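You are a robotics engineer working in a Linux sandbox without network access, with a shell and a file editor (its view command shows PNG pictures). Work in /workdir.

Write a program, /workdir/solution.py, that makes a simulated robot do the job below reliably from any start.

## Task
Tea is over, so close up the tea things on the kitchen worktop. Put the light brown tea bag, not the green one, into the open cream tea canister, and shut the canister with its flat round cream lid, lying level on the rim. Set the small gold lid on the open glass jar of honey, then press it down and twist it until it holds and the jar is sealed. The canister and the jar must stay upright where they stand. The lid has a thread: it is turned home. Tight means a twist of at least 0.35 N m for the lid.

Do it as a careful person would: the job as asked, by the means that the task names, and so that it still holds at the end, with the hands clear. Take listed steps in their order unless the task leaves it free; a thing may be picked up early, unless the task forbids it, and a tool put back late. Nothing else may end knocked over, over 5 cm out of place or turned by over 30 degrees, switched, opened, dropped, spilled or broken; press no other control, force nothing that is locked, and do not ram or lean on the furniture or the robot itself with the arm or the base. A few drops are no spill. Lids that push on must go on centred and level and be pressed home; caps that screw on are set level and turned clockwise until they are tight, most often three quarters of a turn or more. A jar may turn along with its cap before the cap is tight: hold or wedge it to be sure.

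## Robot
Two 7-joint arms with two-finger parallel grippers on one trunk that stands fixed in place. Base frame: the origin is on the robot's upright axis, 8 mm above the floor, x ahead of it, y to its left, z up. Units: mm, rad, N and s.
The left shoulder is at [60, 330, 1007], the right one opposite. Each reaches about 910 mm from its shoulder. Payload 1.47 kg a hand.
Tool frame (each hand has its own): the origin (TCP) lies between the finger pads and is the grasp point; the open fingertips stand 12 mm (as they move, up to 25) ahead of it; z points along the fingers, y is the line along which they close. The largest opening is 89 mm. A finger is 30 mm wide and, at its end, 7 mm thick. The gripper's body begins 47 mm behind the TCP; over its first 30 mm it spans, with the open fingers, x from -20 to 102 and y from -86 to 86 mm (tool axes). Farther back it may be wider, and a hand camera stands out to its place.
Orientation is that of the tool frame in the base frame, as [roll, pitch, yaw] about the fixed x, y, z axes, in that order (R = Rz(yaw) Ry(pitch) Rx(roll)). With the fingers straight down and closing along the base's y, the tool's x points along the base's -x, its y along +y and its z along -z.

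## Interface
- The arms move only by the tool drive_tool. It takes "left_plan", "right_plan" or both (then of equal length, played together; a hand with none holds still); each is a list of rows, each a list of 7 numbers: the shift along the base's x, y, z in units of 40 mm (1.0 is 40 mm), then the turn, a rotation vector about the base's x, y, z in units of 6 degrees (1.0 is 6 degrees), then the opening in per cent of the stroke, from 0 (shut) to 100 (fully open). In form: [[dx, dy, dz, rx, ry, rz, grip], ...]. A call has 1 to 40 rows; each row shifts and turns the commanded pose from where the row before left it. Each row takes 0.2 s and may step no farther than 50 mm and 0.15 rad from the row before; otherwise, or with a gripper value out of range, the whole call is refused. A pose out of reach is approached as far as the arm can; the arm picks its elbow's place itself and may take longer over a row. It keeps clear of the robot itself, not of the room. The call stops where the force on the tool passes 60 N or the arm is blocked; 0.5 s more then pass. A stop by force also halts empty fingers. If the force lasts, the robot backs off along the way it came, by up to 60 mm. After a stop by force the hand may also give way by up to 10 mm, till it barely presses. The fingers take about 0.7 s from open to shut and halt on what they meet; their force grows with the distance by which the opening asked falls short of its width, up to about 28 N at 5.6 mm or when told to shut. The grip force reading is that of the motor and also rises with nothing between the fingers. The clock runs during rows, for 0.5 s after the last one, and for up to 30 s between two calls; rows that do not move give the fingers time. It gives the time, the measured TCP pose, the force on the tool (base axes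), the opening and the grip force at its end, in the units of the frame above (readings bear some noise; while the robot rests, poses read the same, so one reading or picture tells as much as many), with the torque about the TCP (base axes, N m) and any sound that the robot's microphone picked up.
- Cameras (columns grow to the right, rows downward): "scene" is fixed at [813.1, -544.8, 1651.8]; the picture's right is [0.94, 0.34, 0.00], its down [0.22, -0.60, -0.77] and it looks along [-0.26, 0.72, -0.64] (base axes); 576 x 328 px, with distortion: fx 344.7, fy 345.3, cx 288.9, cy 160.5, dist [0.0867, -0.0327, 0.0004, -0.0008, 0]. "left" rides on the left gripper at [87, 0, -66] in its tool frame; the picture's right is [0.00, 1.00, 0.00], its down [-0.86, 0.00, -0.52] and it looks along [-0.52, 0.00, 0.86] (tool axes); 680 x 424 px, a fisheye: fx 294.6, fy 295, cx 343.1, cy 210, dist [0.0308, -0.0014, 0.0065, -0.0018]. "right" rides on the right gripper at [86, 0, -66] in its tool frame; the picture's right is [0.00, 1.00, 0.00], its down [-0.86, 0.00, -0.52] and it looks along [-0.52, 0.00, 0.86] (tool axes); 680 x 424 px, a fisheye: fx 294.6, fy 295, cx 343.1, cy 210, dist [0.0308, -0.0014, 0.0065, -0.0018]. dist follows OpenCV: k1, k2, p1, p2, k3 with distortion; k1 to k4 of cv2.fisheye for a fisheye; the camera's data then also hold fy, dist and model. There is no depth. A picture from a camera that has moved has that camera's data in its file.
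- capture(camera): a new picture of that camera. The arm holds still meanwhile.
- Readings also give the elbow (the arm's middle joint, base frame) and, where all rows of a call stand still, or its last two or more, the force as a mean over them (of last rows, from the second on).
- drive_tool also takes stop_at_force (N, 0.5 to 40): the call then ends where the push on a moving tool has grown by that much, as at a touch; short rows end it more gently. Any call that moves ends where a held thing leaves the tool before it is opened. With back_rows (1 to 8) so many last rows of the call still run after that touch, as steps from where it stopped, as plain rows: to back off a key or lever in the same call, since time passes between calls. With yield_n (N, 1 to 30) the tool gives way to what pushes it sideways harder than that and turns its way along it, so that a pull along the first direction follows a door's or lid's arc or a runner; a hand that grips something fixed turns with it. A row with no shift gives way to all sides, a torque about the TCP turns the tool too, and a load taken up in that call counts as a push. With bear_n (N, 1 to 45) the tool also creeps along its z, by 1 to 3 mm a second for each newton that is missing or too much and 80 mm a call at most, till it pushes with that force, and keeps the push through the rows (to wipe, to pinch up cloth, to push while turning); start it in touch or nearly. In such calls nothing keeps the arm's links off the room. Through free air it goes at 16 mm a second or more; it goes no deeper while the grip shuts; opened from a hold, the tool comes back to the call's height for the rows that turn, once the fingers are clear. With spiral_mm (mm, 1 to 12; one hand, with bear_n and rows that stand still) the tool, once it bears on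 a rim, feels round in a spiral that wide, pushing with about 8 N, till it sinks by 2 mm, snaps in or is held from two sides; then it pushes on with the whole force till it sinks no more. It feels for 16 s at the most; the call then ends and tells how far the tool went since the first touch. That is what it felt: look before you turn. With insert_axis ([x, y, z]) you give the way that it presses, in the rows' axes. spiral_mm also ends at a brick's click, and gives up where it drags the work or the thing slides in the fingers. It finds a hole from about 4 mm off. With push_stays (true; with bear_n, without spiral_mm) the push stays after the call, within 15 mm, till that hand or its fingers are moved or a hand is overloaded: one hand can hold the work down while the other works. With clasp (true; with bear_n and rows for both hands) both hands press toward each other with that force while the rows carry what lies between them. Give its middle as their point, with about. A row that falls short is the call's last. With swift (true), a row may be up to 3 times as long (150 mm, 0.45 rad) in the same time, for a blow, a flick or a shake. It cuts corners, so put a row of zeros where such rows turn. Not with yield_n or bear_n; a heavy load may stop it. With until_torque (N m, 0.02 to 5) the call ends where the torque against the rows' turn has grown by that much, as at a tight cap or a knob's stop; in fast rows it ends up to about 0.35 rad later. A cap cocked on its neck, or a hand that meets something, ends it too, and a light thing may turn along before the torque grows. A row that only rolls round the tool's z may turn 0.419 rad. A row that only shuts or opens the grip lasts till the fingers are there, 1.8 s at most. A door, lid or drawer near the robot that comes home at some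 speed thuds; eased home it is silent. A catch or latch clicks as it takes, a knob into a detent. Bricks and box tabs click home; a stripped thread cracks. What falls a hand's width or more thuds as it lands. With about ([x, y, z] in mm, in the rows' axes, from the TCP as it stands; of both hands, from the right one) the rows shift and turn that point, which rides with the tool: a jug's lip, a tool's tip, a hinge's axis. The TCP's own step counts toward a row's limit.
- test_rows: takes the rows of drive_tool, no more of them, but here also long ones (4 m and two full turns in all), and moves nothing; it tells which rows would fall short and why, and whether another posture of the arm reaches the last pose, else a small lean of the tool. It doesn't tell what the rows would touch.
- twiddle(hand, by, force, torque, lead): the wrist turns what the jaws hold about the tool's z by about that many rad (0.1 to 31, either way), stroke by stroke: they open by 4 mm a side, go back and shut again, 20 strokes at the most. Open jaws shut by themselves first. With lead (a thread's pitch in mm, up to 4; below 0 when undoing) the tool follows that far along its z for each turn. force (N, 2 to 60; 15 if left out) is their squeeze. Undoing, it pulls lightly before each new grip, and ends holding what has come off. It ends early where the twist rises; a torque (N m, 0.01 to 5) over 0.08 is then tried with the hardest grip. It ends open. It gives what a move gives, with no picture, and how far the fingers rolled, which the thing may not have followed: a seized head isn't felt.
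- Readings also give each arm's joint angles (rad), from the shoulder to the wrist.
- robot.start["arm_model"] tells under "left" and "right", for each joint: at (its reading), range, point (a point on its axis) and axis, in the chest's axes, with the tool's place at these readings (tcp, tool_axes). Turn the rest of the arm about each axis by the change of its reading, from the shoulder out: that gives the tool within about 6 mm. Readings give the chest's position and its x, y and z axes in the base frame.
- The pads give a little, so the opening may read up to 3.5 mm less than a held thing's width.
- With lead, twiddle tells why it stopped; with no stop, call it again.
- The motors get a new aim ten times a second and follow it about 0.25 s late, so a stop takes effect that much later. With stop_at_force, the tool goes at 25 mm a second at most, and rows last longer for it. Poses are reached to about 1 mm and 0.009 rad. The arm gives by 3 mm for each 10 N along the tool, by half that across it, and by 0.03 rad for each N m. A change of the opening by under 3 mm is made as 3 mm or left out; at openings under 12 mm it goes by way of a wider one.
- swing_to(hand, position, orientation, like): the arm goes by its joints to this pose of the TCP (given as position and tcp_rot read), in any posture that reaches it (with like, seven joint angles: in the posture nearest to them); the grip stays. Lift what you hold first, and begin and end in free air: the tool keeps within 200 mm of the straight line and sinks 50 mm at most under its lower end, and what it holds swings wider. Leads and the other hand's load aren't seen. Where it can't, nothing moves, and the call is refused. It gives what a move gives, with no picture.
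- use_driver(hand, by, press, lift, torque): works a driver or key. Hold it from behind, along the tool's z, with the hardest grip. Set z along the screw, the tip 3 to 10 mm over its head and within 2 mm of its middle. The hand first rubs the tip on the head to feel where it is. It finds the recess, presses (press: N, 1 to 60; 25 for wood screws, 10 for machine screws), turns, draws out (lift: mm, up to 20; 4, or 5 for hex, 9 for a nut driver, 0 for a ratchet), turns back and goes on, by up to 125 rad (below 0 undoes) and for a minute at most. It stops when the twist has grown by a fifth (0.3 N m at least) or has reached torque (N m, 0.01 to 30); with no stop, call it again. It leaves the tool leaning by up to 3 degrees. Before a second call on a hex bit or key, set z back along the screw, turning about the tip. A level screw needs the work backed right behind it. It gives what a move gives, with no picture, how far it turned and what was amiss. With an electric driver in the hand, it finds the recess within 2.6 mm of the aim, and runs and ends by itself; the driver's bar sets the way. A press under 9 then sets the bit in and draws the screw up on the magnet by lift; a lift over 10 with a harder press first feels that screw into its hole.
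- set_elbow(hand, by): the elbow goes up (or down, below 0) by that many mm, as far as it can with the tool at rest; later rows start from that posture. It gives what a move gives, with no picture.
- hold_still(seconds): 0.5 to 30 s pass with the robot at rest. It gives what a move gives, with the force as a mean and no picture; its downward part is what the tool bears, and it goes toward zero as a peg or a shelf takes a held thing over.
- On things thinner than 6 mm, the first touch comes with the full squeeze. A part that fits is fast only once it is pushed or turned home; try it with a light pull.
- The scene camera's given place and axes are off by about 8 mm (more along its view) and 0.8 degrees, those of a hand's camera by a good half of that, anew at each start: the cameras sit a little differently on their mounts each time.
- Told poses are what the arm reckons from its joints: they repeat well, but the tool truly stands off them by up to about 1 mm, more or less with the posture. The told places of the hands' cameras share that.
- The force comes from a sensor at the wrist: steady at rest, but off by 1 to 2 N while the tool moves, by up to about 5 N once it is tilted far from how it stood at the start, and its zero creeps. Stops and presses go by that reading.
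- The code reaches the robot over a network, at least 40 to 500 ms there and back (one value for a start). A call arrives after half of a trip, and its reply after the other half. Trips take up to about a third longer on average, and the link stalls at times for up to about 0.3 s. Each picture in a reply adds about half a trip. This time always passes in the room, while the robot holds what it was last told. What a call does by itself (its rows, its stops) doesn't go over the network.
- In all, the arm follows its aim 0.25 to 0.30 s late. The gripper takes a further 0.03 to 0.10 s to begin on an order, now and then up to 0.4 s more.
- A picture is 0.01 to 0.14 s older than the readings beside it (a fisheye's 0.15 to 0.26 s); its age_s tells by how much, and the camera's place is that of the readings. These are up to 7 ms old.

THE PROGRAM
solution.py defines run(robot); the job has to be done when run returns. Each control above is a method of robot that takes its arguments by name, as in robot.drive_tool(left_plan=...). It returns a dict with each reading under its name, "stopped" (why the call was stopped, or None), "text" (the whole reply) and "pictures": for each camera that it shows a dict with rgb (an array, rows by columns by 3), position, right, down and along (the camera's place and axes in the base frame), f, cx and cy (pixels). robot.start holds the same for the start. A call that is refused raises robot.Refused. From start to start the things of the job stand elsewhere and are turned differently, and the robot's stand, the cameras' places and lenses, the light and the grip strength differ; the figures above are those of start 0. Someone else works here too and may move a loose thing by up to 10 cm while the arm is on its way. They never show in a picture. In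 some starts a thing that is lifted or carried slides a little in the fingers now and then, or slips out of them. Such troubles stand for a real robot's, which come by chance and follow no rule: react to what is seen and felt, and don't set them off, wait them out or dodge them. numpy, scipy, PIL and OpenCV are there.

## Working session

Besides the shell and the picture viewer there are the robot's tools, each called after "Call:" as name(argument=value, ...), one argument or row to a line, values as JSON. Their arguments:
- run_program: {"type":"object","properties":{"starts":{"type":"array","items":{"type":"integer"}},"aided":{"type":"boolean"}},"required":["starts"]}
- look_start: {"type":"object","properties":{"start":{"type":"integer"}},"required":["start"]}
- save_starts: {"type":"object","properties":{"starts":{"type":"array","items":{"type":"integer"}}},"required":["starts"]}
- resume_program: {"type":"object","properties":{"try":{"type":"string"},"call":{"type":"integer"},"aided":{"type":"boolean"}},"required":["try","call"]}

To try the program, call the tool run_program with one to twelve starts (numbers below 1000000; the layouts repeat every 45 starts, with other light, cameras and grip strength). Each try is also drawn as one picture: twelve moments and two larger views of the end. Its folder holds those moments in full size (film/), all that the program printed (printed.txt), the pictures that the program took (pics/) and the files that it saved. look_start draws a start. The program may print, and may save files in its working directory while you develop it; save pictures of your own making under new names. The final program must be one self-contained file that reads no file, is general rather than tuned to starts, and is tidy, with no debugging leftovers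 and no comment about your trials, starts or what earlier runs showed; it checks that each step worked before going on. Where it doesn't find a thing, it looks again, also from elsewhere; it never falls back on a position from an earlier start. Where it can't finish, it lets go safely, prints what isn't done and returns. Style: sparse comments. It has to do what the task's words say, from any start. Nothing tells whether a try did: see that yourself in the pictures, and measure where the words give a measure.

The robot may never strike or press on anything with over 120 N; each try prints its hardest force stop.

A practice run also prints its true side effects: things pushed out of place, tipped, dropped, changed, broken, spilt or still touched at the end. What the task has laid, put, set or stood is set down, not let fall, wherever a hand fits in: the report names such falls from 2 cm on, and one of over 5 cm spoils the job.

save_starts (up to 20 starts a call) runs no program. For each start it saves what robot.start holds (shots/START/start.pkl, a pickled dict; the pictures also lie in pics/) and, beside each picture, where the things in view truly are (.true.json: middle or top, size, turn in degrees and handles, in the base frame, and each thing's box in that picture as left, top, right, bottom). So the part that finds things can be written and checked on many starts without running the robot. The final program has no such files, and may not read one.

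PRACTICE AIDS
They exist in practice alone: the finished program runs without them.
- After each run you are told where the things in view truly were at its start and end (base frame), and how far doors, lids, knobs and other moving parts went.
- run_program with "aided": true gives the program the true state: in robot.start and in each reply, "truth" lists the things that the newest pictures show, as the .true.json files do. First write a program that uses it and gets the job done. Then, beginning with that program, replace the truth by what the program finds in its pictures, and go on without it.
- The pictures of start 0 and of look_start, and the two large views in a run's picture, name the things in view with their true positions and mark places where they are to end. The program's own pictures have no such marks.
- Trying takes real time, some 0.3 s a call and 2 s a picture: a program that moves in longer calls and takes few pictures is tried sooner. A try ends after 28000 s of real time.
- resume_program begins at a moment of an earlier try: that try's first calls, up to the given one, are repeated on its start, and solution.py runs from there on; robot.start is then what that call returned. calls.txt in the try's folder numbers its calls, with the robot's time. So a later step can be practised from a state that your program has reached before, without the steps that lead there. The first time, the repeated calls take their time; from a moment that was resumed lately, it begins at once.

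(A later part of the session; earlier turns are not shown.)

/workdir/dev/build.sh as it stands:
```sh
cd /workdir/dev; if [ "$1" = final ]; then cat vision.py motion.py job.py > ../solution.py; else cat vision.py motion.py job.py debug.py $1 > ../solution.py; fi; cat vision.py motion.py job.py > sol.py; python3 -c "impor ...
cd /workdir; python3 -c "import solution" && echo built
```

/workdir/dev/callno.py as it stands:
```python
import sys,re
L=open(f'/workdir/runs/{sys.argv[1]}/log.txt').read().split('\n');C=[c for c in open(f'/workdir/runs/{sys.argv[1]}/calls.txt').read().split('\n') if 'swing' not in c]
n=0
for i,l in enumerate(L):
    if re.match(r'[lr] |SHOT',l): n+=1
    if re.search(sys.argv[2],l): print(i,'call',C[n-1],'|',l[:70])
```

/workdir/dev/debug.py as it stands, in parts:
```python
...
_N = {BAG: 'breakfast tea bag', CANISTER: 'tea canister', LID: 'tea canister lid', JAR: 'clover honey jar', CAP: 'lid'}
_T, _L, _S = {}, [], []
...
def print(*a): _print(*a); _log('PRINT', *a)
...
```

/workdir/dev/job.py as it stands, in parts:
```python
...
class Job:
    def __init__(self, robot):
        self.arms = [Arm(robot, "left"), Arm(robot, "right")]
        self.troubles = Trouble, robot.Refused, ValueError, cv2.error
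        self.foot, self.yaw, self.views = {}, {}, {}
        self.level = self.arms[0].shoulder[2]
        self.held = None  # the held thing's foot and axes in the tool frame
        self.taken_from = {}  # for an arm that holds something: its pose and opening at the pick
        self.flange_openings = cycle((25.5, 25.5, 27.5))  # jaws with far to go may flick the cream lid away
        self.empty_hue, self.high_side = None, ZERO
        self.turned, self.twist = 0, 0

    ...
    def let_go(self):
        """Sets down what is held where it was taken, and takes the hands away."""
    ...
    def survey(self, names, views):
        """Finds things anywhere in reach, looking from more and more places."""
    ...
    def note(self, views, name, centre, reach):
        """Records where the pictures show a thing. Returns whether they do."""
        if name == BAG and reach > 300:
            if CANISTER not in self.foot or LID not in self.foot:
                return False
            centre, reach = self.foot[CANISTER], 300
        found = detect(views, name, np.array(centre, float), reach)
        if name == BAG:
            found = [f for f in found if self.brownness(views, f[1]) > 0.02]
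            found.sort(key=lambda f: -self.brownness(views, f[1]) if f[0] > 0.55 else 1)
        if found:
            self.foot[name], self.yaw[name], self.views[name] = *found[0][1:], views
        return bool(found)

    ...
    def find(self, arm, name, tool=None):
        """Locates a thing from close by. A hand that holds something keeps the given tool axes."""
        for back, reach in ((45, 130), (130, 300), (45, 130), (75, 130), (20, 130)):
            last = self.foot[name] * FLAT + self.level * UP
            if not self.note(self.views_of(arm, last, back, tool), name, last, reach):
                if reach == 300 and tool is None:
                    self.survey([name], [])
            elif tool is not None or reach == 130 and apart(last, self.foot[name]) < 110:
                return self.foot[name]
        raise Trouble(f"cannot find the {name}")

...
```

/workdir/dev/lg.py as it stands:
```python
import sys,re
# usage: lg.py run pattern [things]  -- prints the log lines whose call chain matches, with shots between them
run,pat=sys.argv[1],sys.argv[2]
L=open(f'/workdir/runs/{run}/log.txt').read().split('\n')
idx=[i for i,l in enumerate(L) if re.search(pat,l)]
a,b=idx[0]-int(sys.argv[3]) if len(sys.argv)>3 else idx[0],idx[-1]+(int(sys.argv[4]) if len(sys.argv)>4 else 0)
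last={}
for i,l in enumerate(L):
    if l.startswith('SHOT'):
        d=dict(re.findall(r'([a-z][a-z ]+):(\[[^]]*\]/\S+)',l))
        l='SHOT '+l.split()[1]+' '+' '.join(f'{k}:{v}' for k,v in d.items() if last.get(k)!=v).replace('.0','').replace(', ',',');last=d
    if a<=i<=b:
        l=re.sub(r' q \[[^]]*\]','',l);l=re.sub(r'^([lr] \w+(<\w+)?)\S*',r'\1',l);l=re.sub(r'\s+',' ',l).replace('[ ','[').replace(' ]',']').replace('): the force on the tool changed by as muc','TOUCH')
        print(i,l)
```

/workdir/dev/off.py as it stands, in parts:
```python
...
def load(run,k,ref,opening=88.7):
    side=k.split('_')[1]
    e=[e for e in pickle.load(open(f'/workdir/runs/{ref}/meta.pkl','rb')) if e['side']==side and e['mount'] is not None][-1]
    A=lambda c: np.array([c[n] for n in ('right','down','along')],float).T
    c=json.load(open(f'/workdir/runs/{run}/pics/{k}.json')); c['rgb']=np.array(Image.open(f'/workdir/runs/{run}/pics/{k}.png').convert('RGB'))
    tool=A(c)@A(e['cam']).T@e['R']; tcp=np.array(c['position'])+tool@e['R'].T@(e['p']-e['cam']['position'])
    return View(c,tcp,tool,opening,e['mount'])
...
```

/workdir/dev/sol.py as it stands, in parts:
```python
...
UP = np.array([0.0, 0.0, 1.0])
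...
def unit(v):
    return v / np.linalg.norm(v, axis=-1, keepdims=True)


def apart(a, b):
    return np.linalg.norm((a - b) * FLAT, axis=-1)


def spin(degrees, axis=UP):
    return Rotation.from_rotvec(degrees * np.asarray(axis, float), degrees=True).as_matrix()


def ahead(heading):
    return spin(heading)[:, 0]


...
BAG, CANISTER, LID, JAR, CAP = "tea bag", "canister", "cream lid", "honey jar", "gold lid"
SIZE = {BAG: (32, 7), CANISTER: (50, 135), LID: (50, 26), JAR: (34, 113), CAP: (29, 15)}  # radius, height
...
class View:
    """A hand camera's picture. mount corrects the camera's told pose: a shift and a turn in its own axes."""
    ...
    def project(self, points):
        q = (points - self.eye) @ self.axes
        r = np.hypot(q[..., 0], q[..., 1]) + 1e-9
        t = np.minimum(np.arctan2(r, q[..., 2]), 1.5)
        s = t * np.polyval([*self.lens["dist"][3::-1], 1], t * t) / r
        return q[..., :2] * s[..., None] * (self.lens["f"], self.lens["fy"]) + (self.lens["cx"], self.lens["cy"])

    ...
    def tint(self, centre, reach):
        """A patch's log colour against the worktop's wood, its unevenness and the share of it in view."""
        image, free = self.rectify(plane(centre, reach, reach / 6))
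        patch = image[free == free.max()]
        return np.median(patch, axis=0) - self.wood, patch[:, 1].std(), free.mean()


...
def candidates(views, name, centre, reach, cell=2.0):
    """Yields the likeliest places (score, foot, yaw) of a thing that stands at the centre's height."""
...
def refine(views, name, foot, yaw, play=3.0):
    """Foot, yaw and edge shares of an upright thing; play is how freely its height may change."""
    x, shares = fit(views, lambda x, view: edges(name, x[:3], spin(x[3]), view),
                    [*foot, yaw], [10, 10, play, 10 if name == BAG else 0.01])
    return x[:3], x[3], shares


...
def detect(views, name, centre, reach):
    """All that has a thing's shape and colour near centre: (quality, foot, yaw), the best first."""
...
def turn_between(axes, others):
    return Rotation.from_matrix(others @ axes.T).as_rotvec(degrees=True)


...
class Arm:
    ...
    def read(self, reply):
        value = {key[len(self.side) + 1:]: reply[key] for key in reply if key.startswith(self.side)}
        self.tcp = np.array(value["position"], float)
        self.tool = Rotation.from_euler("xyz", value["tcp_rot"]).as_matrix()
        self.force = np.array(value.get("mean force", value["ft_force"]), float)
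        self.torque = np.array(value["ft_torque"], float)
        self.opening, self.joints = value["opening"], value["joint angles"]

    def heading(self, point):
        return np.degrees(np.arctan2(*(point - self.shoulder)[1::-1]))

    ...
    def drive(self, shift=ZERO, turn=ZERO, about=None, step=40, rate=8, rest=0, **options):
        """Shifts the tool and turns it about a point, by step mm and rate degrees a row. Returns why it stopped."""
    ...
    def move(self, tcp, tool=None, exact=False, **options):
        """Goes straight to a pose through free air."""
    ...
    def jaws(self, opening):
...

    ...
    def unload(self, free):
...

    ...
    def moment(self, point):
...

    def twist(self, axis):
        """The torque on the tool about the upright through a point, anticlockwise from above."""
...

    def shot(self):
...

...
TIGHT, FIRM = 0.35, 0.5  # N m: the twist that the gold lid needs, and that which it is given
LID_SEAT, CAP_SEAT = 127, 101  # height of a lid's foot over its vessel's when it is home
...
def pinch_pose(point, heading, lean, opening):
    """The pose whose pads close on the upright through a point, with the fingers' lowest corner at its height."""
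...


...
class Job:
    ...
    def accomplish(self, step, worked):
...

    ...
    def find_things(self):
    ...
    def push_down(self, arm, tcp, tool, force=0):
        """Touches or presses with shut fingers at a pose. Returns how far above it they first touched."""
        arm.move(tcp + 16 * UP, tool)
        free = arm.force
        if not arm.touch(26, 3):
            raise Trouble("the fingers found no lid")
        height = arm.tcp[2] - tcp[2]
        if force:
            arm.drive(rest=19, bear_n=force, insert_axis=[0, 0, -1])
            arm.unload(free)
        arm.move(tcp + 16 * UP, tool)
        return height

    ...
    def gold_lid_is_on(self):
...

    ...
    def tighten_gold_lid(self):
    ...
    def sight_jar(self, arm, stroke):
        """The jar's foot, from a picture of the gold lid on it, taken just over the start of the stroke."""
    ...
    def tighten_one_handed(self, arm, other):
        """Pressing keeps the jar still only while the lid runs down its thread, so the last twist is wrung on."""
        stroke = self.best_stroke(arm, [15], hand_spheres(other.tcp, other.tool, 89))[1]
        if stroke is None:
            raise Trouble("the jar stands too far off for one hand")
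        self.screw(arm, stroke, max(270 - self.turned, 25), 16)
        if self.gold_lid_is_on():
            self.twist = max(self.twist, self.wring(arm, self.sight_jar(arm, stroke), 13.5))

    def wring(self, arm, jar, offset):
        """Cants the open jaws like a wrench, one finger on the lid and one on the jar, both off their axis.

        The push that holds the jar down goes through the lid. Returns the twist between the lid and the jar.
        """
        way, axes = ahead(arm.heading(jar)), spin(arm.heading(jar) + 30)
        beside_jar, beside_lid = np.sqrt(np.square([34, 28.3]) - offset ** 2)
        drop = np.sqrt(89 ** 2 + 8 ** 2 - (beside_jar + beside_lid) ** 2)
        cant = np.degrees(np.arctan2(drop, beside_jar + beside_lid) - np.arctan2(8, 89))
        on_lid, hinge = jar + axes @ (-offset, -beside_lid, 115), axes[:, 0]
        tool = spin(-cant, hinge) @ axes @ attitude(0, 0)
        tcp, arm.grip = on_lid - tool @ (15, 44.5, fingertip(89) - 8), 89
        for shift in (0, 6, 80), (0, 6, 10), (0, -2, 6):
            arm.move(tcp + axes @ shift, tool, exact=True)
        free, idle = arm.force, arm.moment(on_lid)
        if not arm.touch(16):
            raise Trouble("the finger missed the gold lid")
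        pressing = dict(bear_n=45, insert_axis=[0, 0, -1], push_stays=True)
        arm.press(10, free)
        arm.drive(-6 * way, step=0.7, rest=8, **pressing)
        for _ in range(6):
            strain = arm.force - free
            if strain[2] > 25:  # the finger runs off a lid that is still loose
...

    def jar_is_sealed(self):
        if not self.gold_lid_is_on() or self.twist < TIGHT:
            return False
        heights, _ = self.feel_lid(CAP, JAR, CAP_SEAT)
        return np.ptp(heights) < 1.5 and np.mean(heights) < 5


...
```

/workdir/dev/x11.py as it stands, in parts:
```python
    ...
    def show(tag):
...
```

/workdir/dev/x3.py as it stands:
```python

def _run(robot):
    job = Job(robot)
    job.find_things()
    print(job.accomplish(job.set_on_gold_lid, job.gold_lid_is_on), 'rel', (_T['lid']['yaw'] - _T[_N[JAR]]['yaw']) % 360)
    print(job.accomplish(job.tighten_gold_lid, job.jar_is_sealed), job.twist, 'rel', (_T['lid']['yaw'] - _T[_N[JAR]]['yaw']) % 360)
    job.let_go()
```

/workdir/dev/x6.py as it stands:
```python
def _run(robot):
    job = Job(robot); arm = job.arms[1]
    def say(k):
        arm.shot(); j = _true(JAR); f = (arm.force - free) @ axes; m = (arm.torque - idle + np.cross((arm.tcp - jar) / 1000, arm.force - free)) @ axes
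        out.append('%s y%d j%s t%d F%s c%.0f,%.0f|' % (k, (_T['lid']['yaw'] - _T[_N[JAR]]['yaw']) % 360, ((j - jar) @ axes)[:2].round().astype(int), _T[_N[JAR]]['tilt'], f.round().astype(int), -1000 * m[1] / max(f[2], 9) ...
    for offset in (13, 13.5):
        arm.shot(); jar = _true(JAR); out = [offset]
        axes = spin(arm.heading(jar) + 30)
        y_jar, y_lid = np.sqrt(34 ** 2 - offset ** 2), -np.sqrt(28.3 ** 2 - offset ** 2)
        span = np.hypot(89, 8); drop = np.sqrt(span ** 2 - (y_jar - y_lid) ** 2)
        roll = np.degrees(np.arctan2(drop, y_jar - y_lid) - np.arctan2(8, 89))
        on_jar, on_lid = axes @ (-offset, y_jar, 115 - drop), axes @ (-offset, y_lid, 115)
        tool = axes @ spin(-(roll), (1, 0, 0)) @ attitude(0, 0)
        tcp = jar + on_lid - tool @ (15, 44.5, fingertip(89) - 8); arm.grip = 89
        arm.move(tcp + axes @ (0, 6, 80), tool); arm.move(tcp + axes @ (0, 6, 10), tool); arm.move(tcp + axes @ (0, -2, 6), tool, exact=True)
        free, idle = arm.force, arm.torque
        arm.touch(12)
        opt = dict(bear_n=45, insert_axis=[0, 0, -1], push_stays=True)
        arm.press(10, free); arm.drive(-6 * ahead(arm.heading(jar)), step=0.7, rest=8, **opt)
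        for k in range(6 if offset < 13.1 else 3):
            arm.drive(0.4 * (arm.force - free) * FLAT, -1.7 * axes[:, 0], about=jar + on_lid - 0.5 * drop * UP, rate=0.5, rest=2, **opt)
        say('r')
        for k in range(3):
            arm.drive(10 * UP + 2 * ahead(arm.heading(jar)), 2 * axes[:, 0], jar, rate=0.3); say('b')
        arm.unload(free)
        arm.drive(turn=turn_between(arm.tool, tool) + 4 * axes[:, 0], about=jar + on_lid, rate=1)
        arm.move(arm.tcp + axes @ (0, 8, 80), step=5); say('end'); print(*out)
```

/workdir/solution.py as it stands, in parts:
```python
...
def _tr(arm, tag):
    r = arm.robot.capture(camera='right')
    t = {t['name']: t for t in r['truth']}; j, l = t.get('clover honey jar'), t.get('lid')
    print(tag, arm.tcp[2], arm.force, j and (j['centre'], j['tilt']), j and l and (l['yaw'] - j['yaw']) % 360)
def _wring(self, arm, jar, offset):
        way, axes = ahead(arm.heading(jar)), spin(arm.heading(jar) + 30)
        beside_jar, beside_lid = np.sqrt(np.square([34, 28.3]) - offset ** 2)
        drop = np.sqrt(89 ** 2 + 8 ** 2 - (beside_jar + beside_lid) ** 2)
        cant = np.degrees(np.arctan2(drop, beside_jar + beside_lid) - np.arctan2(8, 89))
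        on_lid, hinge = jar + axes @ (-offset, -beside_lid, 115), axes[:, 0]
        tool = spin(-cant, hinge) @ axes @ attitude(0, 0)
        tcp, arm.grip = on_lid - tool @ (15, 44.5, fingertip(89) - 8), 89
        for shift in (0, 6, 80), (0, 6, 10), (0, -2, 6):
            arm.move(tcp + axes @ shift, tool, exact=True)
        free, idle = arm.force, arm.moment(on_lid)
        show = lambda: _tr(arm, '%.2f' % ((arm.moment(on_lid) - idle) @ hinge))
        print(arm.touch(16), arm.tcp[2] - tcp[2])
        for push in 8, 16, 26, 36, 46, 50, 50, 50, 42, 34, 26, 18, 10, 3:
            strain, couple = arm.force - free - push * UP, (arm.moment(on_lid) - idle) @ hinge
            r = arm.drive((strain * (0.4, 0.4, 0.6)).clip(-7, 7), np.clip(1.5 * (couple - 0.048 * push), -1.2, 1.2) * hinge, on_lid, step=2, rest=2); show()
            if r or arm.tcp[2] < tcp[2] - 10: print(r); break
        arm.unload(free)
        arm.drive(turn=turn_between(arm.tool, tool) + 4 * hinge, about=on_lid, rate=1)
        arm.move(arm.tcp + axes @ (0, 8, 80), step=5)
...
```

```bash
cd /workdir/dev; cp x14.py x15.py; cat > x14.py <<'E'

def _rel(arm):
    arm.shot(); return (_T['lid']['yaw'] - _T[_N[JAR]]['yaw']) % 360
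def _gauge(self, arm, stroke, *a):
    lean, start, end = stroke
    axis = self.sight_jar(arm, stroke) + (CAP_SEAT + 3.5) * UP
    tcp, tool = pinch_pose(axis, start, lean, 57)
    arm.move(tcp, tool, exact=True, step=8); arm.drive(turn=-20 * UP, about=axis, rest=2)
    idle, free = arm.twist(axis), arm.force
    arm.jaws(0)
    def go(d, n, limit=9):
        out = []
        for i in range(n):
            arm.drive((0.3 * (arm.force - free)), d * UP, axis, rest=2); out.append(round(100 * (arm.twist(axis) - idle)))
            if out[-1] > 100 * limit: break
        print(d, *out, 'rel', _rel(arm))
    go(0.4, 16); go(-0.4, 30, 0.3); go(0.4, 16); go(-0.4, 30, 0.6); go(0.4, 16)
    arm.jaws(68); arm.move(tcp, tool); arm.move(tcp + 40 * UP)
def _run(robot):
    job = Job(robot)
    job.find_things()
    job.accomplish(job.set_on_gold_lid, job.gold_lid_is_on)
    arm, other = job.arms[::-1]
    print('rel', _rel(arm))
    job.tighten_one_handed(arm, other); job.gold_lid_is_on()
    print(job.twist, 'rel', _rel(arm))
    Job.screw = _gauge
    job.tighten_gold_lid()
E
sh build.sh x14.py
```

```text
built
```

Call:
run_program(
  starts=[521,424],
  aided=true,
)

```text
start 521: the program ran to its end; ended at 492 s after 279 calls; force stops 0; side effects: none; picture: runs/120_start521/film.png
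truly, at the start (base frame, mm): breakfast tea bag middle [568.0, 139.0, 924.0], turned -122.0 degrees; tea canister middle [743.0, 89.0, 988.0], turned -6.0 degrees; tea canister lid middle [658.0, 229.0, 933.0], turned -6.0 degrees; clover honey jar middle [557.0, -242.0, 977.0], turned -43.0 degrees
truly, at the end (base frame, mm): breakfast tea bag middle [568.0, 139.0, 924.0], turned -122.0 degrees; tea canister middle [743.0, 89.0, 988.0], turned -6.0 degrees; tea canister lid middle [658.0, 229.0, 933.0], turned -6.0 degrees; clover honey jar middle [555.0, -242.0, 977.0], turned -61.0 degrees; lid middle [555.0, -242.0, 1029.0], turned 32.0 degrees; large glass board middle [630.0, -322.0, 918.0], turned -6.0 degrees
rel 359.0
0.42550029648949556 rel 89.0
0.4 -1 -11 -17 -12 -16 -8 -3 -8 -16 -16 -17 -17 -15 -15 -16 -17 rel 95.0
-0.4 -6 -6 5 12 14 8 17 16 17 11 11 15 11 17 17 17 25 13 42 rel 90.0
0.4 39 9 8 -7 -8 -18 -17 -16 -16 -17 -16 -16 -15 -17 -17 -17 rel 94.0
-0.4 -15 3 17 16 16 15 15 16 16 16 15 16 16 15 33 38 52 67 rel 89.0
0.4 41 35 38 23 9 -9 -17 -17 -15 -13 -15 -11 -11 -18 -18 -17 rel 93.0

start 424: the program ran to its end; ended at 520 s after 291 calls; force stops 0; side effects: s clover honey jar was pushed out of place; picture: runs/120_start424/film.png
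truly, at the start (base frame, mm): breakfast tea bag middle [603.0, 173.0, 914.0], turned 4.0 degrees; tea canister middle [731.0, 202.0, 978.0], turned 4.0 degrees; tea canister lid middle [623.0, 325.0, 923.0], turned 4.0 degrees; clover honey jar middle [586.0, -181.0, 967.0], turned -117.0 degrees
truly, at the end (base frame, mm): breakfast tea bag middle [603.0, 173.0, 914.0], turned 4.0 degrees; tea canister middle [731.0, 202.0, 978.0], turned 4.0 degrees; tea canister lid middle [623.0, 325.0, 923.0], turned 4.0 degrees; clover honey jar middle [694.0, -136.0, 967.0], turned -51.0 degrees
truly, parts that move: kettle lid turns from 0 (shut) to 82 (open) degrees: -0 at the start, -0 to -0 on the way, -0 at the end
rel 66.0
0.08337243294387088 rel 156.0
0.4 0 2 1 0 2 2 4 0 1 0 -2 -4 2 2 3 1 rel 163.0
-0.4 0 -1 9 12 7 3 1 8 -1 3 5 8 1 2 4 0 9 3 12 9 23 27 25 38 rel 156.0
0.4 11 10 -3 4 0 1 -1 -3 1 3 2 2 2 5 4 3 rel 161.0
-0.4 6 10 5 5 10 6 6 12 9 8 7 7 7 9 13 34 9 47 29 44 43 47 64 rel 156.0
0.4 45 45 40 13 1 1 3 2 -1 0 2 -3 -1 3 4 1 rel 161.0
```

```bash
cd /workdir/dev; python3 callno.py 120_start521 "CALL sight_jar" | cut -c1-40; python3 callno.py 120_start424 "CALL sight_jar" | cut -c1-40; python3 lg.py 120_start424 "touch<wring" 0 13 | sed -E 's/ p \[[^]]*\]//; s/ Tz \S+//' | cut -c1-70; python3 - <<'E'
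s=open('x15.py').read()
a=s.index("        for push in"); b=s.index("        arm.unload(free)")
s=s[:a]+'''        for push in 8, 16, 26, 36, 46, 50, 50, 50, 50, 50, 43, 36, 29, 22, 15, 8:
            strain, couple = arm.force - free - push * UP, (arm.moment(on_lid) - idle) @ hinge
            r = arm.drive((strain * (0.4, 0.4, 0.6)).clip(-7, 7), np.clip(1.2 * (couple - 0.06 * push), -1, 1) * hinge, on_lid, step=2, rest=2); show()
            if r or arm.tcp[2] < tcp[2] - 10: print(r); break
'''+s[b:]
s=s.replace('8, 11:','11,:').replace("arm.tcp[2], arm.force","arm.tcp, arm.force")
open('x15.py','w').write(s)
E
sh build.sh x15.py
```

```text
76 call 64 112.8 s capture | CALL sight_
157 call 137 252.5 s capture | CALL sigh
194 call 170 322.9 s capture | CALL sigh
199 call 174 330.6 s capture | CALL sigh
72 call 60 111.5 s capture | CALL sight_
150 call 130 247.7 s capture | CALL sigh
199 call 173 334.8 s capture | CALL sigh
204 call 177 342.2 s capture | CALL sigh
157 r touch<wring d [-0.5 -0.4 -7.4] F [-0.8 -0.1 0.3] op 88.9 G 0.1 d
158 r touch<wring d [0.5 -0.4 -2.1] F [-0.4 -0.3 0.2] op 88.9 G 0.3 TO
159 r touch<wring d [0.3 0.8 -0.3] F [-0.5 -0.3 0.] op 88.9 G 0.1 TOUC
160 r press<wring d [-0.2 -0.1 -2.] F [-1.4 -1.5 5.4] op 89.3 G 0.1 
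161 r press<wring d [-1.2 -1.8 -5.2] F [-0.6 -1. 3.4] op 88.9 G 0.2 
162 r press<wring d [0.6 1.6 -0.7] F [-0.8 -0. 6.] op 88.9 G 0.2 
163 r press<wring d [0.3 0.5 -0.2] F [-0.1 -0.4 8.4] op 88.9 G 0.6 
164 r wring<g d [2.7 2.9 -2.6] F [0.7 -1.4 44.5] op 89.3 G 0.2 
165 r wring<g d [-0.9 0.1 -0.2] F [-4. -2. 46.3] op 89.3 G 0.0 
166 r wring<g d [-1.4 0. 0.2] F [-4.8 0.3 45.9] op 89.3 G 1.0 
167 r wring<g d [-1.9 -0.2 0.3] F [-4.3 0.5 44.5] op 88.9 G 0.4 
168 r wring<g d [-2. 0.7 -0.3] F [-4.4 1.4 45.6] op 88.9 G 0.6 
169 r wring<g d [-3. 1.1 -0.2] F [-6.1 2. 44.8] op 88.9 G 0.4 
170 r wring<g d [-7.6 -9. -20.5] F [-1.9 -0. 10.3] op 88.9 G 0.0 
171 r wring<g d [4.1 -0.6 3.6] F [-0.4 0. 0.] op 88.9 G 0.1 
172 r wring<g d [2.9 -1.3 10.1] F [-0.2 -0.5 0.1] op 88.9 G 0.0 
built
```

Call:
resume_program(
  try="120_start521",
  call=137,
  aided=true,
)

```text
start 521: the program ran to its end; ended at 313 s after 44 calls; force stops 0; side effects: none; picture: runs/121_start521/film.png
truly, at the start (base frame, mm): breakfast tea bag middle [568.0, 139.0, 924.0], turned -122.0 degrees; tea canister middle [743.0, 89.0, 988.0], turned -6.0 degrees; tea canister lid middle [658.0, 229.0, 933.0], turned -6.0 degrees; clover honey jar middle [557.0, -242.0, 977.0], turned -43.0 degrees
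truly, at the end (base frame, mm): breakfast tea bag middle [568.0, 139.0, 924.0], turned -122.0 degrees; tea canister middle [743.0, 89.0, 988.0], turned -6.0 degrees; tea canister lid middle [658.0, 229.0, 933.0], turned -6.0 degrees; clover honey jar middle [549.0, -237.0, 977.0], turned -59.0 degrees; lid middle [549.0, -237.0, 1029.0], turned 31.0 degrees; large glass board middle [628.0, -321.0, 918.0], turned -6.0 degrees; glacier magnet middle [509.0, -265.0, 745.0], turned -96.0 degrees; small glass board middle [681.0, 166.0, 918.0], turned -6.0 degrees; desert magnet middle [529.0, -81.0, 715.0], turned -96.0 degrees; white jug middle [931.0, -223.0, 1020.0], turned 74.0 degrees; reef magnet middle [510.0, -256.0, 650.0], turned -96.0 degrees
True 0.4559109173885645
0.40 [ 525.9 -251.4 1006. ] [-0.9 -1.1  7.4] ([551.0, -240.0, 977.0], 0) 109.0
0.91 [ 526.4 -250.7 1005.5] [-1.  -0.8 16.3] ([552.0, -239.0, 977.0], 1) 107.0
1.10 [ 527.4 -250.5 1004.2] [-1.5 -1.4 25.8] ([555.0, -238.0, 977.0], 0) 98.0
1.47 [ 529.3 -249.8 1003.2] [-0.9 -1.2 35. ] ([558.0, -237.0, 977.0], 0) 92.0
2.30 [ 530.3 -249.3 1002.1] [-3.8 -1.4 47.7] ([559.0, -236.0, 977.0], 0) 90.0
2.63 [ 529.8 -248.5 1002.2] [-4.8 -1.4 52.1] ([559.0, -235.0, 977.0], 1) 90.0
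2.27 [ 528.5 -247.8 1002.3] [-0.6  1.2 48. ] ([559.0, -235.0, 978.0], 2) 90.0
2.58 [ 528.  -247.6 1002.2] [-2.9  0.9 52.5] ([558.0, -235.0, 978.0], 2) 89.0
2.69 [ 527.1 -247.2 1002.3] [-3.3  0.8 52.9] ([558.0, -234.0, 978.0], 3) 90.0
2.29 [ 526.1 -246.8 1002.5] [-1.6  1.5 48.1] ([557.0, -234.0, 978.0], 4) 89.0
2.01 [ 524.9 -247.2 1002.4] [-0.5  0.5 44.2] ([556.0, -234.0, 979.0], 4) 90.0
1.53 [ 523.6 -249.4 1002.2] [ 0.3 -0.1 35.5] ([555.0, -234.0, 979.0], 5) 90.0
1.46 [ 522.2 -249.6 1002. ] [-0.5  0.3 30.8] ([553.0, -234.0, 979.0], 5) 90.0
0.98 [ 521.4 -250.3 1002.3] [-1.   0.7 21.9] ([553.0, -234.0, 979.0], 5) 90.0
0.71 [ 519.8 -251.4 1002.5] [-0.2  0.1 15.2] ([551.0, -235.0, 978.0], 4) 90.0
0.37 [ 518.4 -252.1 1002.9] [-0.  -0.2  8. ] ([549.0, -236.0, 978.0], 3) 90.0
end [ 509.2 -242.1 1092.1] [-0.2 -0.5  0.3] ([549.0, -237.0, 977.0], 0) 90.0
```

Call:
resume_program(
  try="113_start496",
  call=136,
  aided=true,
)

```text
start 496: the program ran to its end; ended at 304 s after 41 calls; force stops 0; side effects: none; picture: runs/122_start496/film.png
truly, at the start (base frame, mm): breakfast tea bag middle [615.0, -384.0, 914.0], turned -50.0 degrees; tea canister middle [715.0, -470.0, 978.0], turned -50.0 degrees; tea canister lid middle [750.0, -310.0, 924.0], turned -50.0 degrees; clover honey jar middle [504.0, -610.0, 967.0], turned 160.0 degrees
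truly, at the end (base frame, mm): breakfast tea bag middle [615.0, -384.0, 914.0], turned -50.0 degrees; tea canister middle [715.0, -470.0, 978.0], turned -50.0 degrees; tea canister lid middle [750.0, -310.0, 924.0], turned -50.0 degrees; clover honey jar middle [523.0, -600.0, 967.0], turned 133.0 degrees; lid middle [523.0, -600.0, 1020.0], turned 30.0 degrees; large glass board middle [349.0, -688.0, 908.0], turned -50.0 degrees; white jug middle [635.0, -825.0, 1011.0], turned 30.0 degrees; brown mug middle [776.0, -649.0, 1180.0], turned -120.0 degrees; white mug middle [797.0, -629.0, 990.0], turned -145.0 degrees; small glass board middle [723.0, -372.0, 908.0], turned -50.0 degrees; kitchen roll middle [524.0, -958.0, 1021.0], turned -50.0 degrees; mug tree middle [811.0, -684.0, 1081.0], turned -50.0 degrees; desert magnet middle [316.0, -473.0, 706.0], turned -140.0 degrees; glacier magnet middle [174.0, -592.0, 736.0], turned -140.0 degrees
True 1.6559109173884963
0.42 [ 477.  -600.3  997.3] [-0.4 -0.7  6.4] ([503.0, -608.0, 967.0], 0) 282.0
0.82 [ 478.2 -600.6  996.9] [-1.2 -0.1 14.5] ([504.0, -609.0, 967.0], 0) 282.0
1.29 [ 479.9 -600.8  995.9] [-1.9  0.  24.7] ([507.0, -609.0, 967.0], 0) 276.0
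1.72 [ 481.2 -601.2  994.5] [-2.   1.2 33.5] ([510.0, -611.0, 967.0], 0) 268.0
1.95 [ 481.7 -601.3  993.3] [-3.4  1.4 43.3] ([512.0, -611.0, 967.0], 0) 263.0
2.25 [ 482.  -600.8  992.3] [-2.1  1.5 49.4] ([513.0, -611.0, 967.0], 0) 258.0
2.25 [ 481.7 -600.8  992. ] [-0.9  1.6 48.8] ([513.0, -611.0, 967.0], 0) 257.0
2.62 [ 481.6 -600.1  992. ] [-2.5  3.1 52. ] ([513.0, -611.0, 968.0], 1) 257.0
2.36 [ 481.3 -599.3  992. ] [ 0.7  2.1 49.6] ([513.0, -610.0, 968.0], 2) 257.0
2.63 [ 480.6 -597.9  992. ] [-1.1  3.8 52. ] ([513.0, -609.0, 968.0], 3) 257.0
2.11 [ 478.2 -597.5  992.1] [-0.5  2.8 43.9] ([512.0, -608.0, 969.0], 4) 257.0
1.56 [ 476.7 -597.   992.4] [ 0.6  1.7 36.4] ([511.0, -607.0, 969.0], 5) 256.0
1.34 [ 476.1 -597.   992.4] [ 0.6  2.4 30.3] ([511.0, -606.0, 969.0], 6) 257.0
-0.01 [ 469.5 -598.   978.5] [ 0.4 -0.1  0.8] ([523.0, -600.0, 967.0], 0) 257.0

end [ 469.9 -580.9 1067.4] [ 0.1  0.  -0.3] ([523.0, -600.0, 967.0], 0) 257.0
```

```bash
cd /workdir/dev; cp job.py job_v113.py; python3 - <<'E'
j=open('job.py').read()
j=j.replace('''        if self.gold_lid_is_on():
            self.twist = max(self.twist, self.wring(arm, self.sight_jar(arm, stroke), 13.5))
''','''        for offset in 9, 12.5, 11:  # a lid that still turns rolls the jar outward; too far out, the jar slips away
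            if self.twist < TIGHT and self.gold_lid_is_on():
                self.twist = self.wring(arm, self.sight_jar(arm, stroke), offset)
''')
a=j.index("        free, idle = arm.force, arm.moment(on_lid)"); b=j.index("    def jar_is_sealed")
j=j[:a]+'''        free, idle, greatest = arm.force, arm.moment(on_lid), 0
        arm.drive(-10 * UP, step=0.7, stop_at_force=2.5)
        loading = [(push, 0.06 * push) for push in (8, 16, 26, 36, 46, 50, 50, 50, 50)]
        easing = [(push, 0.046 * push) for push in (42, 34, 26, 18, 10)]
        for push, wanted in loading + easing:  # with more couple the jar tips, with less the finger runs off the lid
            if arm.tcp[2] < tcp[2] - 8:
                break
            strain, couple = arm.force - free - push * UP, (arm.moment(on_lid) - idle) @ hinge
            greatest = max(greatest, couple)
            arm.drive((strain * (0.4, 0.4, 0.6)).clip(-7, 7), np.clip(1.2 * (couple - wanted), -1, 1) * hinge, on_lid,
                      step=2, rest=2)
        arm.unload(free)
        arm.drive(turn=turn_between(arm.tool, tool) + 4 * hinge, about=on_lid, rate=1)
        arm.move(arm.tcp + axes @ (0, 8, 80), step=5)
        return 0.88 * greatest * offset / drop  # friction along the jar takes a share of the couple

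'''+j[b:]
j=j.replace("        way, axes = ahead(arm.heading(jar)), spin(arm.heading(jar) + 30)\n","        axes = spin(arm.heading(jar) + 30)\n")
open('job.py','w').write(j)
E
sh build.sh x3.py; cat > t532.py <<'E'
import pickle,glob,sys
from PIL import Image
from sol import *
np.set_printoptions(precision=2,suppress=True,linewidth=200)
run='113_start532'
S=pickle.load(open(f'/workdir/runs/{run}/meta.pkl','rb')); fs=[f for f in sorted(glob.glob(f'/workdir/runs/{run}/pics/*.png')) if '/000_' not in f]
mount={s['side']:s['mount'] for s in S if s['mount'] is not None}
def V(i):
    s=S[i]; return View(dict(s['cam'],rgb=np.array(Image.open(fs[i]).convert('RGB'))),s['p'],s['R'],s['opening'],mount[s['side']])
true=np.array([304,-691,915.5]); false=np.array([667,-214.5,913.])
if __name__=='__main__':
  ims=[]
  for i in 4,6,13,14:
    v=V(i)
    for p in true,false:
        c=[(round(s,2),f) for s,f,_ in candidates([v],CAP,p,12)][:1]
        print(i,p,'steep %.2f'%unit(v.eye-p)[2],c,v.tint(p+15*UP,15),refine([v],CAP,p,0,.3)[2])
    im=v.lens['rgb'][...,::-1].copy()
    for p in true,false: cv2.circle(im,tuple(np.int32(v.project(p+15*UP)).tolist()),32,(0,255,0),1)
    ims.append(im)
  cv2.imwrite('o.png',np.hstack([ims[1],ims[3]]))
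E
python3 t532.py
```

```text
built
4 [ 304.  -691.   915.5] steep 0.80 [] (array([-0.87, -0.67, -0.31], dtype=float32), np.float32(0.15382272), np.float32(0.0)) [0.]
4 [ 667.  -214.5  913. ] steep 0.82 [] (array([-0.01,  0.15,  0.54], dtype=float32), np.float32(0.057190794), np.float32(1.0)) [0.43]
6 [ 304.  -691.   915.5] steep 0.68 [] (array([0.27, 0.33, 0.11], dtype=float32), np.float32(0.0077371076), np.float32(0.6804734)) [0.78]
6 [ 667.  -214.5  913. ] steep 0.93 [(np.float64(0.63), array([ 666. , -215.5,  913. ]))] (array([0.38, 0.59, 1.12], dtype=float32), np.float32(0.10425569), np.float32(1.0)) [0.72]
13 [ 304.  -691.   915.5] steep 0.68 [] (array([0.2 , 0.27, 0.09], dtype=float32), np.float32(0.011080004), np.float32(0.6331361)) [0.71]
13 [ 667.  -214.5  913. ] steep 0.93 [(np.float64(0.64), array([ 664. , -217.5,  913. ]))] (array([0.37, 0.58, 1.09], dtype=float32), np.float32(0.10569163), np.float32(1.0)) [0.59]
14 [ 304.  -691.   915.5] steep 0.36 [] (array([-1.68, -1.28, -0.49], dtype=float32), np.float32(0.0), np.float32(0.0)) [0.]
14 [ 667.  -214.5  913. ] steep 0.59 [] (array([0.09, 0.2 , 0.56], dtype=float32), np.float32(0.07685952), np.float32(1.0)) [0.66]
```

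View /workdir/dev/o.png

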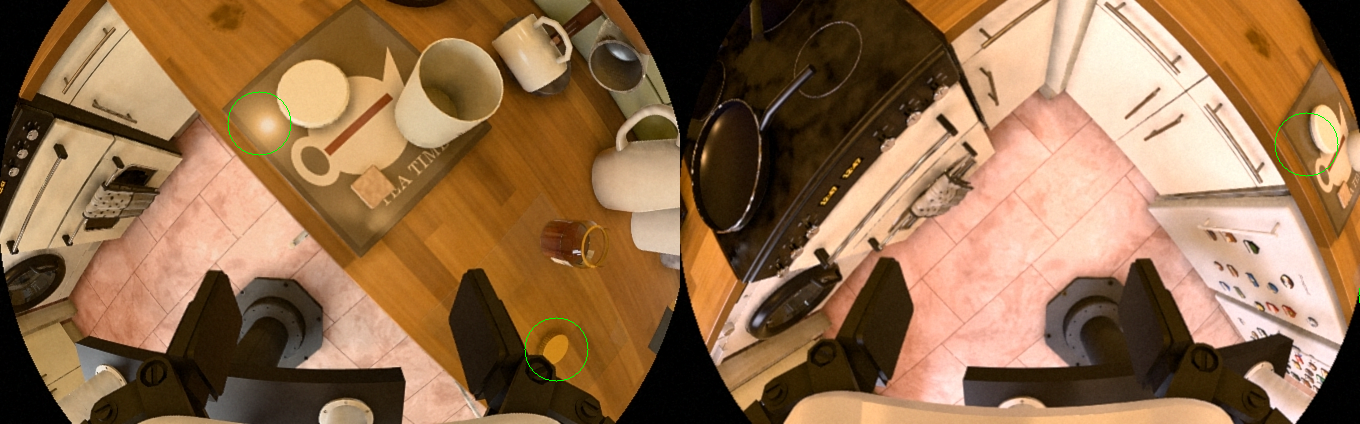

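```bash
cd /workdir/dev; python3 - <<'E'
j=open('job.py').read()
j=j.replace('''        self.foot, self.yaw, self.views = {}, {}, {}
''','''        self.foot, self.yaw, self.views = {}, {}, {}
        self.not_at = {name: [] for name in SIZE}  # places that a close look has ruled out, such as glints
''')
j=j.replace('''        if name == BAG and reach > 300:
            if CANISTER''','''        ruled_out = self.not_at[name] if reach > 300 else []
        if name == BAG and reach > 300:
            if CANISTER''')
j=j.replace('''        found = detect(views, name, np.array(centre, float), reach)
''','''        found = [f for f in detect(views, name, np.array(centre, float), reach)
                 if all(apart(f[1], place) > 25 for place in ruled_out)]
''')
j=j.replace('''                    self.survey([name], [])
''','''                    self.not_at[name].append(last)
                    with suppress(Trouble):
                        self.survey([name], [])
''')
open('job.py','w').write(j)
E
cat > x3.py <<'E'

def _run(robot):
    job = Job(robot)
    job.find_things()
    rel = lambda: (_T['lid']['yaw'] - _T[_N[JAR]]['yaw']) % 360
    if job.accomplish(job.set_on_gold_lid, job.gold_lid_is_on):
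        r0 = rel()
        if ONE: Job.plan_hold = lambda *a: None
        print(job.accomplish(job.tighten_gold_lid, job.jar_is_sealed), [l[11:] for l in _L if 'CALL wring' in l], '%.2f' % job.twist, 'turn', (r0 - rel()) % 360)
    job.let_go()
ONE = True
E
sh build.sh x3.py
```

```text
built
```

Call:
run_program(
  starts=[532,496,424,541,577,586,622,631,667,676],
  aided=true,
)

```text
start 532: the program ran to its end; ended at 391 s after 244 calls; force stops 0; side effects: none; picture: runs/123_start532/film.png
truly, at the start (base frame, mm): breakfast tea bag middle [578.0, -369.0, 919.0], turned -47.0 degrees; tea canister middle [681.0, -450.0, 983.0], turned -47.0 degrees; tea canister lid middle [708.0, -288.0, 928.0], turned -47.0 degrees; clover honey jar middle [496.0, -667.0, 972.0], turned -79.0 degrees
truly, at the end (base frame, mm): breakfast tea bag middle [578.0, -369.0, 919.0], turned -47.0 degrees; tea canister middle [681.0, -450.0, 983.0], turned -47.0 degrees; tea canister lid middle [708.0, -288.0, 928.0], turned -47.0 degrees; clover honey jar middle [494.0, -660.0, 972.0], turned -88.0 degrees; lid middle [494.0, -660.0, 1024.0], turned 47.0 degrees
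truly, parts that move: front right ring knob turns from 0 (shut) to 165 (open) degrees: 0 at the start, 0 to 0 on the way, 0 at the end; top oven dial turns from 0 (shut) to 200 (open) degrees: 0 at the start, 0 to 0 on the way, 0 at the end; kettle lid turns from 0 (shut) to 82 (open) degrees: -0 at the start, -0 to -0 on the way, -0 at the end; cutlery unit right drawer slides from 0 (shut) to 417 (open) mm: 0 at the start, 0 to 0 on the way, 0 at the end; dial turns from 0 (shut) to 355 (open) degrees: 0 at the start, 0 to 0 on the way, 0 at the end
True ['9:32', '12.5:42'] 0.42 turn 270.0

start 496: the program ran to its end; ended at 394 s after 209 calls; force stops 0; side effects: none; picture: runs/123_start496/film.png
truly, at the start (base frame, mm): breakfast tea bag middle [615.0, -384.0, 914.0], turned -50.0 degrees; tea canister middle [715.0, -470.0, 978.0], turned -50.0 degrees; tea canister lid middle [750.0, -310.0, 924.0], turned -50.0 degrees; clover honey jar middle [504.0, -610.0, 967.0], turned 160.0 degrees
truly, at the end (base frame, mm): breakfast tea bag middle [615.0, -384.0, 914.0], turned -50.0 degrees; tea canister middle [715.0, -470.0, 978.0], turned -50.0 degrees; tea canister lid middle [750.0, -310.0, 924.0], turned -50.0 degrees; clover honey jar middle [519.0, -597.0, 967.0], turned 137.0 degrees; lid middle [519.0, -597.0, 1020.0], turned 34.0 degrees
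truly, parts that move: front right ring knob turns from 0 (shut) to 165 (open) degrees: 0 at the start, 0 to 0 on the way, 0 at the end; back right ring knob turns from 0 (shut) to 165 (open) degrees: 0 at the start, 0 to 0 on the way, 0 at the end; top oven dial turns from 0 (shut) to 200 (open) degrees: 0 at the start, 0 to 0 on the way, 0 at the end
True ['9:32', '12.5:41'] 0.41 turn 270.0

start 424: the program ran to its end; ended at 411 s after 219 calls; force stops 0; side effects: none; picture: runs/123_start424/film.png
truly, at the start (base frame, mm): breakfast tea bag middle [603.0, 173.0, 914.0], turned 4.0 degrees; tea canister middle [731.0, 202.0, 978.0], turned 4.0 degrees; tea canister lid middle [623.0, 325.0, 923.0], turned 4.0 degrees; clover honey jar middle [586.0, -181.0, 967.0], turned -117.0 degrees
truly, at the end (base frame, mm): breakfast tea bag middle [603.0, 173.0, 914.0], turned 4.0 degrees; tea canister middle [731.0, 202.0, 978.0], turned 4.0 degrees; tea canister lid middle [623.0, 325.0, 923.0], turned 4.0 degrees; clover honey jar middle [582.0, -166.0, 967.0], turned -114.0 degrees; lid middle [582.0, -166.0, 1019.0], turned 41.0 degrees
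truly, parts that move: kettle lid turns from 0 (shut) to 82 (open) degrees: -0 at the start, -0 to -0 on the way, -0 at the end
True ['9:33', '12.5:45'] 0.45 turn 270.0

start 541: the program ran to its end; ended at 398 s after 225 calls; force stops 0; side effects: none; picture: runs/123_start541/film.png
truly, at the start (base frame, mm): breakfast tea bag middle [616.0, -384.0, 914.0], turned -50.0 degrees; tea canister middle [715.0, -470.0, 978.0], turned -50.0 degrees; tea canister lid middle [750.0, -310.0, 924.0], turned -50.0 degrees; clover honey jar middle [504.0, -610.0, 967.0], turned 161.0 degrees
truly, at the end (base frame, mm): breakfast tea bag middle [616.0, -384.0, 914.0], turned -50.0 degrees; tea canister middle [715.0, -470.0, 978.0], turned -50.0 degrees; tea canister lid middle [750.0, -310.0, 924.0], turned -50.0 degrees; clover honey jar middle [497.0, -605.0, 967.0], turned 156.0 degrees; lid middle [497.0, -605.0, 1020.0], turned 53.0 degrees
truly, parts that move: front right ring knob turns from 0 (shut) to 165 (open) degrees: 0 at the start, 0 to 0 on the way, 0 at the end; back right ring knob turns from 0 (shut) to 165 (open) degrees: 0 at the start, 0 to 0 on the way, 0 at the end; top oven dial turns from 0 (shut) to 200 (open) degrees: 0 at the start, 0 to 0 on the way, 0 at the end
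True ['9:34', '12.5:44'] 0.44 turn 270.0

start 577: the program ran to its end; ended at 500 s after 267 calls; force stops 0; side effects: none; picture: runs/123_start577/film.png
truly, at the start (base frame, mm): breakfast tea bag middle [578.0, -369.0, 919.0], turned -47.0 degrees; tea canister middle [681.0, -450.0, 983.0], turned -47.0 degrees; tea canister lid middle [708.0, -288.0, 928.0], turned -47.0 degrees; clover honey jar middle [496.0, -667.0, 972.0], turned -79.0 degrees
truly, at the end (base frame, mm): breakfast tea bag middle [578.0, -369.0, 919.0], turned -47.0 degrees; tea canister middle [681.0, -450.0, 983.0], turned -47.0 degrees; tea canister lid middle [708.0, -288.0, 928.0], turned -47.0 degrees; clover honey jar middle [526.0, -662.0, 972.0], turned -93.0 degrees; lid middle [526.0, -662.0, 1024.0], turned 51.0 degrees
truly, parts that move: front right ring knob turns from 0 (shut) to 165 (open) degrees: 0 at the start, 0 to 0 on the way, 0 at the end; top oven dial turns from 0 (shut) to 200 (open) degrees: 0 at the start, 0 to 0 on the way, 0 at the end; kettle lid turns from 0 (shut) to 82 (open) degrees: -0 at the start, -0 to -0 on the way, -0 at the end; cutlery unit right drawer slides from 0 (shut) to 417 (open) mm: 0 at the start, 0 to 0 on the way, 0 at the end
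True ['9:14', '12.5:10', '11:38'] 0.38 turn 269.0

start 586: the program ran to its end; ended at 389 s after 217 calls; force stops 0; side effects: none; picture: runs/123_start586/film.png
truly, at the start (base frame, mm): breakfast tea bag middle [615.0, -384.0, 914.0], turned -50.0 degrees; tea canister middle [715.0, -470.0, 978.0], turned -50.0 degrees; tea canister lid middle [750.0, -310.0, 924.0], turned -50.0 degrees; clover honey jar middle [504.0, -610.0, 967.0], turned 160.0 degrees
truly, at the end (base frame, mm): breakfast tea bag middle [615.0, -384.0, 914.0], turned -50.0 degrees; tea canister middle [715.0, -470.0, 978.0], turned -50.0 degrees; tea canister lid middle [750.0, -310.0, 924.0], turned -50.0 degrees; clover honey jar middle [501.0, -602.0, 967.0], turned 148.0 degrees; lid middle [501.0, -602.0, 1020.0], turned 46.0 degrees
truly, parts that move: front right ring knob turns from 0 (shut) to 165 (open) degrees: 0 at the start, 0 to 0 on the way, 0 at the end; back right ring knob turns from 0 (shut) to 165 (open) degrees: 0 at the start, 0 to 0 on the way, 0 at the end; top oven dial turns from 0 (shut) to 200 (open) degrees: 0 at the start, 0 to 0 on the way, 0 at the end
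True ['9:33', '12.5:44'] 0.44 turn 270.0

start 622: the program ran to its end; ended at 359 s after 223 calls; force stops 0; side effects: none; picture: runs/123_start622/film.png
truly, at the start (base frame, mm): breakfast tea bag middle [578.0, -369.0, 919.0], turned -47.0 degrees; tea canister middle [681.0, -450.0, 983.0], turned -47.0 degrees; tea canister lid middle [708.0, -288.0, 928.0], turned -47.0 degrees; clover honey jar middle [496.0, -667.0, 972.0], turned -79.0 degrees
truly, at the end (base frame, mm): breakfast tea bag middle [578.0, -369.0, 919.0], turned -47.0 degrees; tea canister middle [681.0, -450.0, 983.0], turned -47.0 degrees; tea canister lid middle [708.0, -288.0, 928.0], turned -47.0 degrees; clover honey jar middle [490.0, -661.0, 972.0], turned -100.0 degrees; lid middle [490.0, -661.0, 1024.0], turned 44.0 degrees
truly, parts that move: front right ring knob turns from 0 (shut) to 165 (open) degrees: 0 at the start, 0 to 0 on the way, 0 at the end; top oven dial turns from 0 (shut) to 200 (open) degrees: 0 at the start, 0 to 0 on the way, 0 at the end; dial turns from 0 (shut) to 355 (open) degrees: 0 at the start, 0 to 0 on the way, 0 at the end
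True ['9:32', '12.5:45'] 0.45 turn 270.0

start 631: the program ran to its end; ended at 401 s after 228 calls; force stops 0; side effects: none; picture: runs/123_start631/film.png
truly, at the start (base frame, mm): breakfast tea bag middle [615.0, -384.0, 914.0], turned -50.0 degrees; tea canister middle [715.0, -470.0, 978.0], turned -50.0 degrees; tea canister lid middle [750.0, -310.0, 924.0], turned -50.0 degrees; clover honey jar middle [504.0, -610.0, 967.0], turned 160.0 degrees
truly, at the end (base frame, mm): breakfast tea bag middle [615.0, -384.0, 914.0], turned -50.0 degrees; tea canister middle [715.0, -470.0, 978.0], turned -50.0 degrees; tea canister lid middle [750.0, -310.0, 924.0], turned -50.0 degrees; clover honey jar middle [492.0, -599.0, 967.0], turned 158.0 degrees; lid middle [492.0, -599.0, 1020.0], turned 56.0 degrees
truly, parts that move: front right ring knob turns from 0 (shut) to 165 (open) degrees: 0 at the start, 0 to 0 on the way, 0 at the end; back right ring knob turns from 0 (shut) to 165 (open) degrees: 0 at the start, 0 to 0 on the way, 0 at the end; top oven dial turns from 0 (shut) to 200 (open) degrees: 0 at the start, 0 to 0 on the way, 0 at the end
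True ['9:32', '12.5:42'] 0.42 turn 269.0

start 667: the program ran to its end; ended at 388 s after 238 calls; force stops 0; side effects: none; picture: runs/123_start667/film.png
truly, at the start (base frame, mm): breakfast tea bag middle [578.0, -369.0, 919.0], turned -47.0 degrees; tea canister middle [681.0, -450.0, 983.0], turned -47.0 degrees; tea canister lid middle [708.0, -288.0, 928.0], turned -47.0 degrees; clover honey jar middle [496.0, -667.0, 972.0], turned -79.0 degrees; lid middle [304.0, -691.0, 923.0], turned -47.0 degrees; large glass board middle [326.0, -685.0, 913.0], turned -47.0 degrees; brown mug middle [751.0, -625.0, 1185.0], turned -117.0 degrees
truly, at the end (base frame, mm): breakfast tea bag middle [578.0, -369.0, 919.0], turned -47.0 degrees; tea canister middle [681.0, -450.0, 983.0], turned -47.0 degrees; tea canister lid middle [708.0, -288.0, 928.0], turned -47.0 degrees; clover honey jar middle [495.0, -661.0, 972.0], turned -94.0 degrees; lid middle [495.0, -661.0, 1024.0], turned 45.0 degrees
truly, parts that move: front right ring knob turns from 0 (shut) to 165 (open) degrees: 0 at the start, 0 to 0 on the way, 0 at the end; top oven dial turns from 0 (shut) to 200 (open) degrees: 0 at the start, 0 to 0 on the way, 0 at the end; kettle lid turns from 0 (shut) to 82 (open) degrees: -0 at the start, -0 to -0 on the way, -0 at the end; cutlery unit right drawer slides from 0 (shut) to 417 (open) mm: 0 at the start, 0 to 0 on the way, 0 at the end
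True ['9:32', '12.5:42'] 0.42 turn 270.0

start 676: the program ran to its end; ended at 366 s after 214 calls; force stops 0; side effects: none; picture: runs/123_start676/film.png
truly, at the start (base frame, mm): breakfast tea bag middle [615.0, -384.0, 914.0], turned -50.0 degrees; tea canister middle [715.0, -470.0, 978.0], turned -50.0 degrees; tea canister lid middle [750.0, -310.0, 924.0], turned -50.0 degrees; clover honey jar middle [504.0, -610.0, 967.0], turned 160.0 degrees; lid middle [326.0, -692.0, 918.0], turned -50.0 degrees; large glass board middle [348.0, -687.0, 908.0], turned -50.0 degrees
truly, at the end (base frame, mm): breakfast tea bag middle [615.0, -384.0, 914.0], turned -50.0 degrees; tea canister middle [715.0, -470.0, 978.0], turned -50.0 degrees; tea canister lid middle [750.0, -310.0, 924.0], turned -50.0 degrees; clover honey jar middle [532.0, -601.0, 967.0], turned 149.0 degrees; lid middle [532.0, -601.0, 1020.0], turned 47.0 degrees
truly, parts that move: front right ring knob turns from 0 (shut) to 165 (open) degrees: 0 at the start, 0 to 0 on the way, 0 at the end; back right ring knob turns from 0 (shut) to 165 (open) degrees: 0 at the start, 0 to 0 on the way, 0 at the end; top oven dial turns from 0 (shut) to 200 (open) degrees: 0 at the start, 0 to 0 on the way, 0 at the end
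True ['9:31', '12.5:43'] 0.43 turn 270.0
```

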